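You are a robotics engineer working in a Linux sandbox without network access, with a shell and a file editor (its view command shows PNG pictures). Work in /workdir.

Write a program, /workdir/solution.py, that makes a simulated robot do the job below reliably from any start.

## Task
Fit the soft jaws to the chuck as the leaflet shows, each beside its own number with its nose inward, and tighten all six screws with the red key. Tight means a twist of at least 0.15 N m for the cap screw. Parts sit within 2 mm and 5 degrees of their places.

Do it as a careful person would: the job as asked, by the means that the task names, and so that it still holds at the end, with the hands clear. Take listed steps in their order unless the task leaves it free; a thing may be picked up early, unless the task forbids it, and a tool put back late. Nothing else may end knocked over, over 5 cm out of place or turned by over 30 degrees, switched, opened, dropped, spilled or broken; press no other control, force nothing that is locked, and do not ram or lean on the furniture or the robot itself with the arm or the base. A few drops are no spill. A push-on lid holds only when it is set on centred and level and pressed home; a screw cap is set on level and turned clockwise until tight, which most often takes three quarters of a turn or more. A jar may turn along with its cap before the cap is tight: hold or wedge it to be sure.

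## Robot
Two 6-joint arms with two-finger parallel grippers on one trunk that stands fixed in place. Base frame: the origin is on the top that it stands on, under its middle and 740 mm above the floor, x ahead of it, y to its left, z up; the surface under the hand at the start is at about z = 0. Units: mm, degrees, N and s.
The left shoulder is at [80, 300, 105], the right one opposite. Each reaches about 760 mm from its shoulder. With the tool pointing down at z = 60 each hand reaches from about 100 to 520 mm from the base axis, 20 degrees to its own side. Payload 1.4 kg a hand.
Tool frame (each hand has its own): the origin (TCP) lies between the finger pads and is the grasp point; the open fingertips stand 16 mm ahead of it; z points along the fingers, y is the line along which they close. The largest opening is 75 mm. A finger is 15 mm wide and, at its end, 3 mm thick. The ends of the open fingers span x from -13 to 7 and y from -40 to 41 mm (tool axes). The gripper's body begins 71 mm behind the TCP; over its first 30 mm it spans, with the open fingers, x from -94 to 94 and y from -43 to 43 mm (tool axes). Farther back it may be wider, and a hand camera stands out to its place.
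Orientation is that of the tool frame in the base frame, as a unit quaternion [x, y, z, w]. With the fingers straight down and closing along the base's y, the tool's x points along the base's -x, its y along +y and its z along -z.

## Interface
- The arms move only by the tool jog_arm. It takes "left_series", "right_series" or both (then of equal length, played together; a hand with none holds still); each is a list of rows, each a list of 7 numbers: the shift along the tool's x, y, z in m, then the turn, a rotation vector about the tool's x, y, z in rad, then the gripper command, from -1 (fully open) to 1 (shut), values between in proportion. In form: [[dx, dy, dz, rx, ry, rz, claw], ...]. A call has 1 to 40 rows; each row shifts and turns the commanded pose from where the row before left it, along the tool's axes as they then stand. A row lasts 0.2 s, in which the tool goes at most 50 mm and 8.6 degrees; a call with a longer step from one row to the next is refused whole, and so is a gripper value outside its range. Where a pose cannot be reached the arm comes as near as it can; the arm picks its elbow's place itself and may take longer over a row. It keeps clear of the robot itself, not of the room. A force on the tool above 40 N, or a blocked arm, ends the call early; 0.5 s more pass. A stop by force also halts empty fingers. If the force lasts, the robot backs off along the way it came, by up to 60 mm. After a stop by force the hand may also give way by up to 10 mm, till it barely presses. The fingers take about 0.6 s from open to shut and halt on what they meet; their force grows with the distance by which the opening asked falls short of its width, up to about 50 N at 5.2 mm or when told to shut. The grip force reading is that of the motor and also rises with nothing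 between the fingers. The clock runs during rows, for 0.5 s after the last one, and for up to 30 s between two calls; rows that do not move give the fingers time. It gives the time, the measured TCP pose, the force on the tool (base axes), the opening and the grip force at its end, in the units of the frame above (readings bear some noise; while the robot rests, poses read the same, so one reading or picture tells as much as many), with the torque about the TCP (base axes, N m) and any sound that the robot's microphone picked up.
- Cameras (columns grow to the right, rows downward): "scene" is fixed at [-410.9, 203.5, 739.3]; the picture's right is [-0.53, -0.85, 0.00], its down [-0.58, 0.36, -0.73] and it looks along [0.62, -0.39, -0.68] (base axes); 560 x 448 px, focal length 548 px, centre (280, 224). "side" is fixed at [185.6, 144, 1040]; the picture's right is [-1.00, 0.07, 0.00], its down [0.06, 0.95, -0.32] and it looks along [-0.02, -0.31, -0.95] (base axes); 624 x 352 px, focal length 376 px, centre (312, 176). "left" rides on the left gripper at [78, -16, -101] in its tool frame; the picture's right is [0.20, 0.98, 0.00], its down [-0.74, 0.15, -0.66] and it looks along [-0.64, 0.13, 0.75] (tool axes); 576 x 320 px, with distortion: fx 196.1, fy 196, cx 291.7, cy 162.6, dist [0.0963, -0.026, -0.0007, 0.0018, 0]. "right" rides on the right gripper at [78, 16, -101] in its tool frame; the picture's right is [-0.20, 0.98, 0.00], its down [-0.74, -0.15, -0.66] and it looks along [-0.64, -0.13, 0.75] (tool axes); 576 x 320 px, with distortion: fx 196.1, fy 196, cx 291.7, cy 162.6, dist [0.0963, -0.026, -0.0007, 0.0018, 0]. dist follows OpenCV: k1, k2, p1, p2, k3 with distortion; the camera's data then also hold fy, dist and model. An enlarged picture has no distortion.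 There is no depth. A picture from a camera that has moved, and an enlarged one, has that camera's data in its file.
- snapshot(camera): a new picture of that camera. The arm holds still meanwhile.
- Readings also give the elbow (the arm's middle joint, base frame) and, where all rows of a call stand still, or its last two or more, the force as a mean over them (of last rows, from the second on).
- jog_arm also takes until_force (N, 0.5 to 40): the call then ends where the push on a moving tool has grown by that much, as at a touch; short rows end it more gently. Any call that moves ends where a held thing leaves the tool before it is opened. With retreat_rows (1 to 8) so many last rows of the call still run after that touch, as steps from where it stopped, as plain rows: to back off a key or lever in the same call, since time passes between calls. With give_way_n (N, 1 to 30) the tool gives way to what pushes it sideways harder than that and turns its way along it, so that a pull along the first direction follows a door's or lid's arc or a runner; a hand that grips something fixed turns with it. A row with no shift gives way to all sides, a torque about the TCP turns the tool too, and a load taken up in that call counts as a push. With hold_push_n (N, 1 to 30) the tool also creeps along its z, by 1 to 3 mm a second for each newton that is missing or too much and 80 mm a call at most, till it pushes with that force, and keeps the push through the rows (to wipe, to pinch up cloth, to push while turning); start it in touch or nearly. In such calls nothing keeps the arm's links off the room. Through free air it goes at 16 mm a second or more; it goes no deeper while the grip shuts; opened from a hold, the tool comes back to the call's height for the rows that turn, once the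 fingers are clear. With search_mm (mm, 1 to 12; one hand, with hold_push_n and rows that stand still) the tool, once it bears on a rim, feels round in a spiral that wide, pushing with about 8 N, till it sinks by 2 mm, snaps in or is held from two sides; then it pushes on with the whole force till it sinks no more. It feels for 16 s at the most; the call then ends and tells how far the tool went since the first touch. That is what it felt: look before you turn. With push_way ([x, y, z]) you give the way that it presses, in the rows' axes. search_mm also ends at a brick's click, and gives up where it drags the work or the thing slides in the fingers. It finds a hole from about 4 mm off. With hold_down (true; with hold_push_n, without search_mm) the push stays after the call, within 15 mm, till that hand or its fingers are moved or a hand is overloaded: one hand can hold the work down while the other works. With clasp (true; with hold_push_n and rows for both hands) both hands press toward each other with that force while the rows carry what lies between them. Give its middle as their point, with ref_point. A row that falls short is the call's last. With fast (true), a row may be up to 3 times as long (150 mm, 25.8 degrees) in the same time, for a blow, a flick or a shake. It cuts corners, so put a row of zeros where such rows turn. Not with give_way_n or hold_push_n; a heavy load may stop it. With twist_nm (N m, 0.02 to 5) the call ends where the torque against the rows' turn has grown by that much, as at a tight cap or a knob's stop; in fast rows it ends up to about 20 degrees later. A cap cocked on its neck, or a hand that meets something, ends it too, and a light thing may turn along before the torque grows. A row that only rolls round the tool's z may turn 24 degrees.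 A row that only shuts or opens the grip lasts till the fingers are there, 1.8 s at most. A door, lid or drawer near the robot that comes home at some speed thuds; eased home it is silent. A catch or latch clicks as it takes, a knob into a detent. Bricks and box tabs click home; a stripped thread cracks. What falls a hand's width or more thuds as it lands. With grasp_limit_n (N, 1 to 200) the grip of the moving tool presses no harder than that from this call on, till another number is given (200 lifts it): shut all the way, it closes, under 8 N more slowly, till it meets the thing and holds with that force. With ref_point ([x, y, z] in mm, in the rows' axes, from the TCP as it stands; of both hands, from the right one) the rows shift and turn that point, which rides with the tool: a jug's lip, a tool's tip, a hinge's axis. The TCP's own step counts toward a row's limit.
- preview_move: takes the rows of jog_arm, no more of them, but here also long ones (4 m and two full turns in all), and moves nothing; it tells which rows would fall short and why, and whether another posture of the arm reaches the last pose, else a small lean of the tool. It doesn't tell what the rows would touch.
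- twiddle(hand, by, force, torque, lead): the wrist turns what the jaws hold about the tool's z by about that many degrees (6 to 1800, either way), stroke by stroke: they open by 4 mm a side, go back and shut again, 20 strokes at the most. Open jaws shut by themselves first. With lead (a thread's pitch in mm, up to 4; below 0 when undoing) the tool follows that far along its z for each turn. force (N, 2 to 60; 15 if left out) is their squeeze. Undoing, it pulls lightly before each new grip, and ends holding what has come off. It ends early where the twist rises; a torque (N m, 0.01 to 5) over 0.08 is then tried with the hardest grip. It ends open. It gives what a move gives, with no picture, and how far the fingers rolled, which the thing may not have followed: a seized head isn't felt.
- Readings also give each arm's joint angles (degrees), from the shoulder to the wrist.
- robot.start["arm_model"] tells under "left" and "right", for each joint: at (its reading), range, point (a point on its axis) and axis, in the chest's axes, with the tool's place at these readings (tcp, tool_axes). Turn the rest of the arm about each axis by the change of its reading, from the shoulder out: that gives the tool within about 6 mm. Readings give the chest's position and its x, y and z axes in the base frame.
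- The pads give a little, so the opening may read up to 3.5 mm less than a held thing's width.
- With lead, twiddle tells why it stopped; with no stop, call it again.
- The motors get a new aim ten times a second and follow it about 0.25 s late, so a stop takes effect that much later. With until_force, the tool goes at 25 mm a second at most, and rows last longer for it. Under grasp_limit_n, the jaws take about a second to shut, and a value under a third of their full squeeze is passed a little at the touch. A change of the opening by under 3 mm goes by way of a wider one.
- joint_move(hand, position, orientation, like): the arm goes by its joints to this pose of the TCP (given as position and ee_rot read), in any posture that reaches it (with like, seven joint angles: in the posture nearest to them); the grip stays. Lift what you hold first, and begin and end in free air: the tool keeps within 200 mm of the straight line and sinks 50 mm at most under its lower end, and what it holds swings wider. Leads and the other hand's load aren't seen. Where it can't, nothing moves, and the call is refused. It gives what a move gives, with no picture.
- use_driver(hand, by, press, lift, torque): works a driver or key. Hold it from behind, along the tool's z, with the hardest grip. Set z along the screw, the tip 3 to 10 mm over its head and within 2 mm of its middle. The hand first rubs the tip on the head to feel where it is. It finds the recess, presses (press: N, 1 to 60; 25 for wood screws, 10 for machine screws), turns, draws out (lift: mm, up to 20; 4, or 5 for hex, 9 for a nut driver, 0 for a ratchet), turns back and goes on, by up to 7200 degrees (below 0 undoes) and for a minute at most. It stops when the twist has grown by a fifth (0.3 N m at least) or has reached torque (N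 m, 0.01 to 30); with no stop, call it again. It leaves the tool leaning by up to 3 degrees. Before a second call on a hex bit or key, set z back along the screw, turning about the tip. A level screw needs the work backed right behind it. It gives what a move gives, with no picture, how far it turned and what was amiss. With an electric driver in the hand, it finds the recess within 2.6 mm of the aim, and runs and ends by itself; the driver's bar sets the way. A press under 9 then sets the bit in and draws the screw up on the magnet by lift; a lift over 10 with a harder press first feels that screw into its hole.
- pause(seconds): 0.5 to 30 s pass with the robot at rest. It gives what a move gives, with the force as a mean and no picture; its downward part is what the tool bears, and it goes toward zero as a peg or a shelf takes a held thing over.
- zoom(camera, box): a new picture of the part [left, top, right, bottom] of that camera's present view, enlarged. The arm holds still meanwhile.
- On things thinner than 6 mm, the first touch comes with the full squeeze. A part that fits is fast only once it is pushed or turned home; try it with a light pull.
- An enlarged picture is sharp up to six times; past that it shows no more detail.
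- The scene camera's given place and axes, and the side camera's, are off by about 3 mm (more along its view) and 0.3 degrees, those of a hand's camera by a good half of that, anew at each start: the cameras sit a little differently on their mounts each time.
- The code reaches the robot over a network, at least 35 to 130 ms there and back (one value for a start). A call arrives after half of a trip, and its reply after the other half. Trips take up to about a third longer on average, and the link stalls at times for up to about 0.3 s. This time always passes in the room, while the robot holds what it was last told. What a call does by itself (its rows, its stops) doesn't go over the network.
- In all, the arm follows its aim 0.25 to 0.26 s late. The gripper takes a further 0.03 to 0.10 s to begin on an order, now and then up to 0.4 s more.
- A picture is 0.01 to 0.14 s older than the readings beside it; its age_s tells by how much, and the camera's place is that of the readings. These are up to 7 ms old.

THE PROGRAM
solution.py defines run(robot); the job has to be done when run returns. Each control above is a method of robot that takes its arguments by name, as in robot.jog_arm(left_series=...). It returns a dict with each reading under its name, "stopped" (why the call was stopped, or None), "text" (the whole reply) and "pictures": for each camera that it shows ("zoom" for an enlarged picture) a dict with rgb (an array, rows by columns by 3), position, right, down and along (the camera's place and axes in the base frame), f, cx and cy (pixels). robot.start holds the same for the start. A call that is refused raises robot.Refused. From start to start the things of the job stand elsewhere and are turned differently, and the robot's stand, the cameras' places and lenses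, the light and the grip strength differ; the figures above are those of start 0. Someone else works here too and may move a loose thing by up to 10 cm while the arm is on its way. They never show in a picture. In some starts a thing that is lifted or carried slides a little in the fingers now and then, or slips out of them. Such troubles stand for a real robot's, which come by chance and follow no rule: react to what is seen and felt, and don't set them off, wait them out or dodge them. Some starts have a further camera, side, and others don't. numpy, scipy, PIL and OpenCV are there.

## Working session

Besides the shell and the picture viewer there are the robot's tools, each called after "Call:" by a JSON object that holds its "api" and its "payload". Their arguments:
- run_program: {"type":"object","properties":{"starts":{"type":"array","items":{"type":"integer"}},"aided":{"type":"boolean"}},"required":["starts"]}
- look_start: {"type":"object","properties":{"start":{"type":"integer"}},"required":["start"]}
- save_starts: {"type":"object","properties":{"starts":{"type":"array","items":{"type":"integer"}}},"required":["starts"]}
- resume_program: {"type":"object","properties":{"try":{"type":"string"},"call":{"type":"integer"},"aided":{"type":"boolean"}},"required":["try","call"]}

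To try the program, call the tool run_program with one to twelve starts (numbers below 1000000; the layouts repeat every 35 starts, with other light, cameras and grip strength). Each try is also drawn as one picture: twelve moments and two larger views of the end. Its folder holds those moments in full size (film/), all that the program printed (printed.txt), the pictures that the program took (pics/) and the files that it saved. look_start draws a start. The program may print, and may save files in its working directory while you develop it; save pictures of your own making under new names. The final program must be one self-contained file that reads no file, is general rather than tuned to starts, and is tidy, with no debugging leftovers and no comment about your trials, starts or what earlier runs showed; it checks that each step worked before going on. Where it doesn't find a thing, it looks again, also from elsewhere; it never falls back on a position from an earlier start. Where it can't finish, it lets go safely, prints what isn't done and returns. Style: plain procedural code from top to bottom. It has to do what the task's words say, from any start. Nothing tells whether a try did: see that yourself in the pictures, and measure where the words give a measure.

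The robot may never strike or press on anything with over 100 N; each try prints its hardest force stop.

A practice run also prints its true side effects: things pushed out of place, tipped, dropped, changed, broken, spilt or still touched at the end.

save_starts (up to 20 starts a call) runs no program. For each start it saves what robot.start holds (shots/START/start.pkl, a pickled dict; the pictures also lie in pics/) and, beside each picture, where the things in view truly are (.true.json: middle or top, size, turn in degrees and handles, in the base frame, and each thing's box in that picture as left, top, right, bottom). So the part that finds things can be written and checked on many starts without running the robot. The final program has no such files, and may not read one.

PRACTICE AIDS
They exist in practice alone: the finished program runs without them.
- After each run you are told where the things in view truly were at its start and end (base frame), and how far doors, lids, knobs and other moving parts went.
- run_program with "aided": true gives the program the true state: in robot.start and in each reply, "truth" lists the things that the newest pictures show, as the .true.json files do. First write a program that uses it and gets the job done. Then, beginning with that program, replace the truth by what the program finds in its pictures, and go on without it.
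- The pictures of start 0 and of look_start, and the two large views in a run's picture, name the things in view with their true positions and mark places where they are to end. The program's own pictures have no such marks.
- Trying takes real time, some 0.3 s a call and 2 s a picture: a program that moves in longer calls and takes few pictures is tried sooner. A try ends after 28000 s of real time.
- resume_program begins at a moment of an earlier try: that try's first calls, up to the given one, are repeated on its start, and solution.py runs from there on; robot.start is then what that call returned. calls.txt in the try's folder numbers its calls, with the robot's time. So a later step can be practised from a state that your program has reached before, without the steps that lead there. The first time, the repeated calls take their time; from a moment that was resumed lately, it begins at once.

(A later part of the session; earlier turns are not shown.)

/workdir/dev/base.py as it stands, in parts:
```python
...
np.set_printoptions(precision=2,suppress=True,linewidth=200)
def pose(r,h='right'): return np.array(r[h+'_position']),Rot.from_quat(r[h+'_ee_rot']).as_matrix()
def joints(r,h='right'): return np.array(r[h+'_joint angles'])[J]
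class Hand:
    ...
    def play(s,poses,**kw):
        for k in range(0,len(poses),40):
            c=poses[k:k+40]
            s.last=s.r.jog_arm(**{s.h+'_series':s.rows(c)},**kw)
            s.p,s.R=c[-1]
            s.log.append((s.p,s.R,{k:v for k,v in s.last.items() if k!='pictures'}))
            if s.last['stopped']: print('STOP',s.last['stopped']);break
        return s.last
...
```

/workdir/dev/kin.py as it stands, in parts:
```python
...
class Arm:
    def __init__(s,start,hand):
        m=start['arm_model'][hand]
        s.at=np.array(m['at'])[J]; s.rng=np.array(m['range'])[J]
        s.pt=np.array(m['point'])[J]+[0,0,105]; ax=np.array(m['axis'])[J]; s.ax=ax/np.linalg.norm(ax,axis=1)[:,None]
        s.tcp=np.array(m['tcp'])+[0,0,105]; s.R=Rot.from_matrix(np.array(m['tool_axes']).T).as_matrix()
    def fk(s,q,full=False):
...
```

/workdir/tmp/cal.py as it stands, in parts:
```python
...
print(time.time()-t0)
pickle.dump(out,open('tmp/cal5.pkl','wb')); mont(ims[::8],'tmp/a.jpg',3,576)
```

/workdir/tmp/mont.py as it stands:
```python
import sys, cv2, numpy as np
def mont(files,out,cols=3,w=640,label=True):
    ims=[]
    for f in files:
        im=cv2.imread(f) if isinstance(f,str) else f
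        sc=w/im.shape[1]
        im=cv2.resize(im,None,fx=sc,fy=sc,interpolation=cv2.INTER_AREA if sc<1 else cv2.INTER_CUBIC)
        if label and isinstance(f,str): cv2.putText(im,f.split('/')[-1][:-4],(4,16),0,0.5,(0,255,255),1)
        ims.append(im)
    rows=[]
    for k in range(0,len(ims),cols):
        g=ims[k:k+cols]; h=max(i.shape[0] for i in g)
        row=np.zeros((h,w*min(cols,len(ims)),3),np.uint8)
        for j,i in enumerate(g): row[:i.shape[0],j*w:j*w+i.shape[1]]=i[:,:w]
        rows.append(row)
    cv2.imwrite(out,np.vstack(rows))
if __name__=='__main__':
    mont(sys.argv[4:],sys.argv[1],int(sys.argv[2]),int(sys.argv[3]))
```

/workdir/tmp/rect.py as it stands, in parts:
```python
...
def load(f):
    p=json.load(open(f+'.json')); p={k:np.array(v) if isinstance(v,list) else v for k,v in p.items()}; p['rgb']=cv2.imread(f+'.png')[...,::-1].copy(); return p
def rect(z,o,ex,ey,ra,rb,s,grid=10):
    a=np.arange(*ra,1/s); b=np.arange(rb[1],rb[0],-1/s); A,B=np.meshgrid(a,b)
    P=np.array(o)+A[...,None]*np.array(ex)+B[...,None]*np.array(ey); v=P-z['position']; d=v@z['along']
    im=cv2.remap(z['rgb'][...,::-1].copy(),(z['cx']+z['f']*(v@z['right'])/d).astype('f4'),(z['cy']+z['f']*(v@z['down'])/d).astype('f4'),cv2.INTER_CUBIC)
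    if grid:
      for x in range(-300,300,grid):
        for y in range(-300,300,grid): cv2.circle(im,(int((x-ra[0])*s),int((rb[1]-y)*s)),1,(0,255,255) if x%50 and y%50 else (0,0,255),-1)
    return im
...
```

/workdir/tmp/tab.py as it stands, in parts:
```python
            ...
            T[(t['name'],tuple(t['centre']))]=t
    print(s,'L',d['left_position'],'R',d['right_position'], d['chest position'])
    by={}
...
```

```bash
cd /workdir; cat > dev/m1.py <<'E'
import cv2
import numpy as np
from types import SimpleNamespace as Bag
from scipy.optimize import least_squares
from scipy.spatial.transform import Rotation

# ---------------------------------------------------------------- geometry

DEG = np.pi / 180
UP = np.array([0., 0., 1.])
DOWNWARD = np.diag([-1., 1., -1.])


def turn(vector):
    return cv2.Rodrigues(np.asarray(vector, float))[0]


def turn_of(R):
    return Rotation.from_matrix(R).as_rotvec()


def spin(axis, angle):
    """Rotation matrices about a coordinate axis (0, 1, 2), for any array of angles in radians."""
    angle = np.asarray(angle, float)
    i, j = (axis + 1) % 3, (axis + 2) % 3
    R = np.zeros(angle.shape + (3, 3))
    R[..., axis, axis] = 1
    R[..., i, i] = R[..., j, j] = np.cos(angle)
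    R[..., j, i] = np.sin(angle)
    R[..., i, j] = -R[..., j, i]
    return R


def frame(p=(0, 0, 0), R=np.eye(3)):
    p, R = np.asarray(p, float), np.asarray(R, float)
    T = np.zeros(np.broadcast_shapes(p.shape[:-1], R.shape[:-2]) + (4, 4))
    T[..., :3, :3], T[..., :3, 3], T[..., 3, 3] = R, p, 1
    return T


def inverse(T):
    return np.linalg.inv(T)


def apply(T, points):
    return np.asarray(points, float) @ np.swapaxes(T[..., :3, :3], -1, -2) + (T[..., None, :3, 3] if T.ndim > 2 else T[:3, 3])


def nudge(v):
    return frame(v[:3], turn(v[3:]))


def between(A, B):
    D = inverse(A) @ B
    return np.r_[D[:3, 3], turn_of(D[:3, :3])]


def shifted(T, by):
    return frame(by) @ T


def flat(x, y, z, yaw):
    return frame((x, y, z), spin(2, yaw * DEG))


def yaw_of(T):
    return np.arctan2(T[1, 0], T[0, 0]) / DEG


def wrap(angle, period=360):
    return (angle + period / 2) % period - period / 2


def unit(v):
    return v / (np.linalg.norm(v, axis=-1, keepdims=True) + 1e-12)


def polar(radius, angle, z=0.):
    return np.array([radius * np.cos(angle * DEG), radius * np.sin(angle * DEG), z])


def facing(yaw, tilt, lean=0.):
    """Tool axes: fingers down, tilted toward the heading (camera below them) and leant sideways."""
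    return spin(2, np.asarray(yaw) * DEG) @ spin(1, -np.asarray(tilt) * DEG) @ DOWNWARD @ spin(0, np.asarray(lean) * DEG)


def grid(*axes):
    return [a.ravel().astype(float) for a in np.meshgrid(*axes, indexing="ij")]


# ---------------------------------------------------------------- the arm

LOW = np.array([-140, -86, 24, -86, -80, -116]) * DEG
HIGH = np.array([140, 110, 170, 86.5, 80, 116]) * DEG
SLACK = np.array([.22, .27, .27, .2, .27, .22]) * DEG


def read_pose(reading, hand):
    return frame(reading[hand + "_position"], Rotation.from_quat(reading[hand + "_ee_rot"]).as_matrix())


def make_arm(robot, hand):
    """Link lengths and camera mount from the robot's own description."""
    start = robot.start
    model, picture = start["arm_model"][hand], start["pictures"][hand]
    chest = np.array(start["chest position"], float)
    point, axis = np.array(model["point"], float), unit(np.array(model["axis"], float))
    axes = Rotation.from_matrix(np.array(model["tool_axes"]).T).as_matrix()
    wrist = point[5] + axis[5] * ((point[6] - point[5]) @ axis[5])
    upper, fore = point[3] - point[1], point[4] - point[3]
    arm = Bag(robot=robot, hand=hand, base=point[0, :2], height=point[1, 2] + chest[2],
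              offset=np.linalg.norm((point[1] - point[0])[:2]), upper=np.linalg.norm(upper), fore=np.linalg.norm(fore),
              crook=model["at"][3] * DEG - np.arctan2(np.cross(upper, fore) @ axis[3], upper @ fore),
              neck=np.linalg.norm(wrist - point[4]), tcp=axes.T @ (np.array(model["tcp"]) - wrist))
    tool = frame(start[hand + "_position"], axes)
    arm.lens = {k: picture[k] for k in ("f", "cx", "cy", "dist")}
    arm.size = picture["rgb"].shape[1::-1]
    arm.stated_mount = arm.mount = inverse(tool) @ camera_pose(picture)
    arm.bias, arm.sag = np.zeros(6), np.zeros(6)
    arm.claw, arm.held, arm.samples = -1., None, []
    take_reading(arm, start)
    arm.aim, arm.way = arm.q.copy(), np.zeros(6)
    return arm


def forward(arm, q, links=False):
    q = np.asarray(q, float)
    yaw = spin(2, q[..., 0])

    def link(pitch, length):
        return length * (yaw @ spin(1, pitch))[..., 2]
    pitch = q[..., 1] + q[..., 2] + q[..., 3] - np.pi
    shoulder = np.r_[arm.base, arm.height] + arm.offset * yaw[..., 0]
    elbow = shoulder + link(q[..., 1], arm.upper)
    hinge = elbow + link(q[..., 1] + q[..., 2] - arm.crook, arm.fore)
    wrist = hinge - link(pitch, arm.neck)
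    neck = yaw @ spin(1, pitch) @ DOWNWARD
    R = neck @ spin(0, q[..., 4]) @ spin(2, q[..., 5])
    T = frame(wrist + R @ arm.tcp, R)
    return (T, shoulder, elbow, hinge, wrist, neck) if links else T


def backward(arm, T):
    R = T[..., :3, :3]
    wrist = T[..., :3, 3] - R @ arm.tcp
    dx, dy = wrist[..., 0] - arm.base[0], wrist[..., 1] - arm.base[1]
    yaw = np.arctan2(dy, dx)
    M = spin(2, -yaw) @ R
    pitch = np.arctan2(-M[..., 0, 2], -M[..., 2, 2])
    r = np.hypot(dx, dy) - arm.offset + arm.neck * np.sin(pitch)
    z = wrist[..., 2] - arm.height + arm.neck * np.cos(pitch)
    bend = np.arccos(np.clip((r * r + z * z - arm.upper ** 2 - arm.fore ** 2) / (2 * arm.upper * arm.fore), -1, 1))
    shoulder = np.arctan2(r, z) - np.arctan2(arm.fore * np.sin(bend), arm.upper + arm.fore * np.cos(bend))
    elbow = bend + arm.crook
    return np.stack([yaw, shoulder, elbow, wrap(pitch + np.pi - shoulder - elbow, 2 * np.pi),
                     np.arcsin(np.clip(-M[..., 1, 2], -1, 1)), np.arctan2(M[..., 1, 0], M[..., 1, 1])], -1)


def droop(arm, q):
    """Lever of the hand's weight about each joint, in units of 100 mm."""
    T, shoulder, elbow, hinge, wrist, neck = forward(arm, q, True)
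    weight = wrist + 90 * T[..., :3, 2]

    def lever(point, axis):
        return -(np.cross(axis, weight - point))[..., 2] / 100
    zero = np.zeros(np.shape(q)[:-1])
    side = neck[..., 1]
    return np.stack([zero, lever(shoulder, side), lever(elbow, side), lever(hinge, side), lever(wrist, neck[..., 0]), zero], -1)


def true_pose(arm, q=None):
    q = arm.q if q is None else q
    return forward(arm, q + arm.bias + arm.sag * droop(arm, q))


def joints_for(arm, T):
    """The joint readings at which the tool truly stands at T."""
    q = backward(arm, T)
    return q - arm.bias - arm.sag * droop(arm, q)


def room(q):
    """Degrees left to the nearest joint limit."""
    return np.minimum(q - LOW, HIGH - q).min(-1) / DEG


def take_reading(arm, reading):
    arm.reading = reading
    arm.q = backward(arm, read_pose(reading, arm.hand))
    arm.gap = reading[arm.hand + "_finger_gap"]


def play(arm, aims, **options):
    """Send joint aims as rows of jog_arm. Returns why it stopped, or None."""
    path = [arm.aim]
    for q in aims:
        n = 1
        while True:
            part = path[-1] + (q - path[-1]) * np.arange(n + 1)[:, None] / n
            T = forward(arm, part)
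            D = inverse(T[:-1]) @ T[1:]
            if np.linalg.norm(D[:, :3, 3], axis=1).max() < 45 and np.linalg.norm(turn_of(D[:, :3, :3]), axis=1).max() < 8.3 * DEG:
                break
            n += 1
        path += list(part[1:])
    path = np.array(path)
    T = forward(arm, path)
    D = inverse(T[:-1]) @ T[1:]
    rows = np.c_[D[:, :3, 3] / 1000, turn_of(D[:, :3, :3]), np.full(len(D), arm.claw)].tolist()
    for k in range(0, len(rows), 40):
        reading = arm.robot.jog_arm(**{arm.hand + "_series": rows[k:k + 40]}, **options)
        take_reading(arm, reading)
        if reading["stopped"]:
            arm.aim, arm.way = arm.q.copy(), np.zeros(6)
            return reading["stopped"]
    for step in np.diff(path, axis=0):
        arm.way = np.clip(arm.way + step / SLACK, -1, 1)
    arm.aim = path[-1]
    return None


def camera_pose(picture):
    axes = np.c_[picture["right"], picture["down"], picture["along"]]
    return frame(picture["position"], Rotation.from_matrix(axes).as_matrix())


def lens_pixels(arm, X):
    """Pixels, in the hand camera's plain picture, of points given in its own frame."""
    x = X[..., :2] / np.maximum(X[..., 2:], 1)
    r2 = np.minimum((x * x).sum(-1, keepdims=True), 3.5)
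    k = arm.lens["dist"]
    return arm.lens["f"] * x * (1 + k[0] * r2 + k[1] * r2 * r2) + [arm.lens["cx"], arm.lens["cy"]]


def zoom_box(size, pixels, pad):
    size = np.array(size, float)
    low, high = np.clip(pixels.min(0) - pad, 0, size), np.clip(pixels.max(0) + pad, 0, size)
    half = size / 2 * np.clip(((high - low) / size).max(), 1 / 6, 1)
    middle = np.clip((low + high) / 2, half, size - half)
    return [int(round(v)) for v in np.r_[middle - half, middle + half]]


def look(arm, points=None, pad=8, box=None):
    """An enlarged picture of the hand camera that holds these points of the room."""
    pose = true_pose(arm) @ arm.mount
    if box is None:
        box = zoom_box(arm.size, lens_pixels(arm, apply(inverse(pose), points)), pad)
    picture = arm.robot.zoom(camera=arm.hand, box=box)["pictures"]["zoom"]
    return Bag(rgb=picture["rgb"], f=picture["f"], cx=picture["cx"], cy=picture["cy"], pose=pose, q=arm.q.copy(), gap=arm.gap)
E
cat > solution.py <<'E'
import sys,pickle,time; sys.path.insert(0,'/workdir/dev')
from m1 import *
np.set_printoptions(precision=2,suppress=True,linewidth=200)
def run(robot):
    A=make_arm(robot,'right'); L=make_arm(robot,'left'); print({k:v for k,v in vars(A).items() if k in('base','height','offset','upper','fore','crook','neck','tcp')})
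    print(A.q/DEG,robot.start['right_joint angles'],L.q/DEG,robot.start['left_joint angles'])
    tr=robot.start['truth']; pics={}
    def go(T):
        q=backward(A,T); assert room(q)>0,q/DEG; s=play(A,[q]); 
        if s: print(s)
    go(shifted(true_pose(A),[0,0,40]))
    for h in (-50,-10,30,70):
        go(frame(np.r_[A.base,0]+polar(200,h,172),facing(h,0))); pics[f's{h}']=look(A,box=[0,0,576,320])
    # fine positioning test
    rng=np.random.default_rng(1); T0=frame([300,-250,150],facing(0,10)); go(T0)
    for mode in ('lead','dither'):
        E=[]
        for k in range(10):
            T=shifted(T0,rng.normal(0,1.5,3)); q=backward(A,T); e=[]
            if mode=='lead':
                for it in range(4):
                    d=q-A.q; w=np.where(np.abs(d)>0.03*DEG,np.sign(d),A.way)
                    play(A,[A.aim+d*(np.abs(d)>0.03*DEG)+(w-A.way)*SLACK*.8]); e.append(np.linalg.norm(between(T,true_pose(A))[:3]))
            else:
                for it in range(2):
                    play(A,[q+SLACK*a for a in (2,-1.8,1.6,-1.4,1.2,-1.,.8,-.6,0)]); e.append(np.linalg.norm(between(T,true_pose(A))[:3]))
            E.append(e)
        print(mode,np.array(E).T)
    jaws=[t for t in tr if t['name']=='soft jaw']
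    for i,t in enumerate(jaws):
        c=np.array(t['centre']); h=np.arctan2(*(c[:2]-A.base)[::-1])/DEG
        for j,(dy,tilt) in enumerate([(-80,0),(0,10),(80,0),(-40,25)]):
            R=facing(h+dy,tilt); T=frame(c+[0,0,15]-R@[8,0,65],R)
            go(shifted(T,[0,0,50])); go(T)
            pics[f'j{i}_{j}']=look(A,apply(flat(*c,t['yaw']),np.c_[tuple(grid([-40,40],[-18,18],[-15,15]))]),10)
            go(shifted(T,[0,0,50]))
    go(frame([330,-330,165],facing(0,10)))
    for i,c in enumerate([(457,-466,18),(485,-540,18),(555,-392,24)]):
        c=np.array(c); h=np.arctan2(*(c[:2]-A.base)[::-1])/DEG
        for j,(dy,tilt) in enumerate([(0,25),(-30,35)]):
            R=facing(h+dy,tilt); T=frame(c+[0,0,15]-R@[8,0,60],R)
            go(shifted(T,[0,0,50])); go(T)
            pics[f'c{i}_{j}']=look(A,c+np.c_[tuple(grid([-8,8],[-8,8],[-20,20]))],15)
            if i==2: pics[f'b{j}']=look(A,np.array([553,-392,15])+np.c_[tuple(grid([-60,60],[-60,60],[-10,10]))],5)
            go(shifted(T,[0,0,50]))
    c=np.array([686,-474,65.])
    for j,(h,tilt) in enumerate([(-15,45),(15,50),(-45,50)]):
        R=facing(h,tilt); T=frame(c+[0,0,30]-R@[15,0,110],R); go(T)
        pics[f'k{j}']=look(A,c+np.c_[tuple(grid([-30,30],[-30,30],[-65,55]))],5)
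    pickle.dump((pics,tr,A.mount),open('pics.pkl','wb'))
E
```

```text
(no output)
```

Call:
{"api": "run_program", "payload": {"starts": [5], "aided": true}}

```text
start 5: the program crashed; ended at 0 s after 0 calls; force stops 0; side effects: none; picture: runs/008_start5/film.png
truly, at the start (base frame, mm): soft jaw middle [226.0, 51.0, 15.0], turned 136.0 degrees; soft jaw middle [139.0, -73.0, 15.0], turned -160.0 degrees; soft jaw middle [263.0, -135.0, 15.0], turned -31.0 degrees; cap screw middle [432.0, -352.0, 18.0], turned -99.0 degrees; cap screw middle [457.0, -466.0, 18.0], turned -104.0 degrees; cap screw middle [485.0, -540.0, 18.0], turned 5.0 degrees; cap screw middle [506.0, -336.0, 18.0], turned -76.0 degrees; cap screw middle [555.0, -392.0, 24.0], turned 45.0 degrees; cap screw middle [600.0, -395.0, 18.0], turned -12.0 degrees; g clamp middle [269.0, 382.0, 13.0], turned -60.0 degrees; chuck leaflet middle [557.0, -5.0, 133.0], turned -32.0 degrees
truly, at the end (base frame, mm): soft jaw middle [226.0, 51.0, 15.0], turned 136.0 degrees; soft jaw middle [139.0, -73.0, 15.0], turned -160.0 degrees; soft jaw middle [263.0, -135.0, 15.0], turned -31.0 degrees; cap screw middle [432.0, -352.0, 18.0], turned -99.0 degrees; cap screw middle [457.0, -466.0, 18.0], turned -104.0 degrees; cap screw middle [485.0, -540.0, 18.0], turned 5.0 degrees; cap screw middle [506.0, -336.0, 18.0], turned -76.0 degrees; cap screw middle [555.0, -392.0, 24.0], turned 45.0 degrees; cap screw middle [600.0, -395.0, 18.0], turned -12.0 degrees; g clamp middle [269.0, 382.0, 13.0], turned -60.0 degrees; chuck leaflet middle [557.0, -5.0, 133.0], turned -32.0 degrees
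{'base': array([  60., -300.]), 'height': np.float64(105.0), 'offset': np.float64(20.041207548448764), 'upper': np.float64(264.0040908773953), 'fore': np.float64(252.27130237107824), 'crook': np.float64(0.24013316932857198), 'neck': np.float64(73.99458116486082), 'tcp': array([ 43.99,   0.  , 166.35])}
[-61.98  21.3   79.99  78.17   0.68 -61.87] [-62.0, 21.3, 0.0, 80.0, 78.1, 90.6, -61.9] [-11.95  25.    73.89  81.88   0.28 -11.83] [11.9, 25.0, 0.0, 74.0, 81.8, 89.7, 11.9]
Traceback (most recent call last):
  File "solution.py", line 11, in run
    go(shifted(true_pose(A),[0,0,40]))
    ~~^^^^^^^^^^^^^^^^^^^^^^^^^^^^^^^^
  File "solution.py", line 9, in go
    q=backward(A,T); assert room(q)>0,q/DEG; s=play(A,[q]);
                            ^^^^^^^^^
AssertionError: [-61.98  22.56  69.05  87.84   0.68 -61.87]
```

```bash
cd /workdir; python3 - <<'E'
s=open('solution.py').read()
s=s.replace("q=backward(A,T); assert room(q)>0,q/DEG; s=play(A,[q]);","q=backward(A,T)\n        if room(q)<0: print('limit',q/DEG)\n        s=play(A,[np.clip(q,LOW,HIGH)]);")
open('solution.py','w').write(s)
E
```

```text
(no output)
```

Call:
{"api": "run_program", "payload": {"starts": [5], "aided": true}}

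```text
start 5: the program ran to its end; ended at 187 s after 151 calls; force stops 0; side effects: none; picture: runs/009_start5/film.png
truly, at the start (base frame, mm): soft jaw middle [226.0, 51.0, 15.0], turned 136.0 degrees; soft jaw middle [139.0, -73.0, 15.0], turned -160.0 degrees; soft jaw middle [263.0, -135.0, 15.0], turned -31.0 degrees; cap screw middle [432.0, -352.0, 18.0], turned -99.0 degrees; cap screw middle [457.0, -466.0, 18.0], turned -104.0 degrees; cap screw middle [485.0, -540.0, 18.0], turned 5.0 degrees; cap screw middle [506.0, -336.0, 18.0], turned -76.0 degrees; cap screw middle [555.0, -392.0, 24.0], turned 45.0 degrees; cap screw middle [600.0, -395.0, 18.0], turned -12.0 degrees; g clamp middle [269.0, 382.0, 13.0], turned -60.0 degrees; chuck leaflet middle [557.0, -5.0, 133.0], turned -32.0 degrees
truly, at the end (base frame, mm): soft jaw middle [226.0, 51.0, 15.0], turned 136.0 degrees; soft jaw middle [139.0, -73.0, 15.0], turned -160.0 degrees; soft jaw middle [331.0, -86.0, 15.0], turned -45.0 degrees; cap screw middle [432.0, -352.0, 18.0], turned -99.0 degrees; cap screw middle [457.0, -466.0, 18.0], turned -104.0 degrees; cap screw middle [485.0, -540.0, 18.0], turned 5.0 degrees; cap screw middle [506.0, -336.0, 18.0], turned -76.0 degrees; cap screw middle [555.0, -392.0, 24.0], turned 45.0 degrees; cap screw middle [600.0, -395.0, 18.0], turned -12.0 degrees; t-handle hex key middle [686.0, -474.0, 65.0], turned -45.0 degrees; g clamp middle [269.0, 382.0, 13.0], turned -60.0 degrees; chuck leaflet middle [557.0, -5.0, 133.0], turned -32.0 degrees; wooden mallet middle [983.0, -318.0, 30.0], turned -39.0 degrees
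{'base': array([  60., -300.]), 'height': np.float64(105.0), 'offset': np.float64(20.041207548448764), 'upper': np.float64(264.0040908773953), 'fore': np.float64(252.27130237107824), 'crook': np.float64(0.24013316932857198), 'neck': np.float64(73.99458116486082), 'tcp': array([ 43.99,   0.  , 166.35])}
[-61.98  21.3   79.99  78.17   0.68 -61.87] [-62.0, 21.3, 0.0, 80.0, 78.1, 90.6, -61.9] [-11.95  25.    73.89  81.88   0.28 -11.83] [11.9, 25.0, 0.0, 74.0, 81.8, 89.7, 11.9]
limit [-61.98  22.56  69.05  87.84   0.68 -61.87]
lead [[2.6  0.96 1.6  0.7  1.07 1.53 0.81 1.56 1.03 0.89]
 [1.02 1.52 1.24 1.06 0.4  0.91 0.59 2.   1.08 0.31]
 [1.56 1.23 0.89 0.64 0.79 1.4  0.51 0.86 0.48 0.81]
 [1.29 1.05 0.46 0.54 1.75 0.5  0.72 1.59 1.38 0.26]]
dither [[0.59 1.12 0.18 0.73 0.94 0.37 0.23 1.06 0.49 0.42]
 [1.14 1.44 1.04 0.69 0.78 0.7  0.74 0.98 0.89 0.82]]
limit [57.35 30.47 61.21 88.32 -0.   72.66]
limit [57.35 30.47 61.21 88.32 -0.   72.66]
limit [ 72.03  30.47  61.21  88.32  -0.   -72.66]
limit [ 72.03  30.47  61.21  88.32  -0.   -72.66]
```

```bash
cd /workdir; cat > tmp/v.py <<'E'
import sys,pickle; sys.path.insert(0,'dev')
from m1 import *
from mont import mont
pics,tr,mt=pickle.load(open('runs/009_start5/pics.pkl','rb'))
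def lab(k):
    im=pics[k].rgb[...,::-1].copy(); cv2.putText(im,k,(4,16),0,0.5,(0,255,255),1); return im
mont([lab(k) for k in ['s-50','s-10','s30','s70','j0_0','j0_1','j0_2','j1_3','j2_0','j2_1','c0_0','c1_1','c2_0','b1','k0','k1','k2']],'tmp/a.jpg',3,576)
E
python3 tmp/v.py
```

```text
(no output)
```

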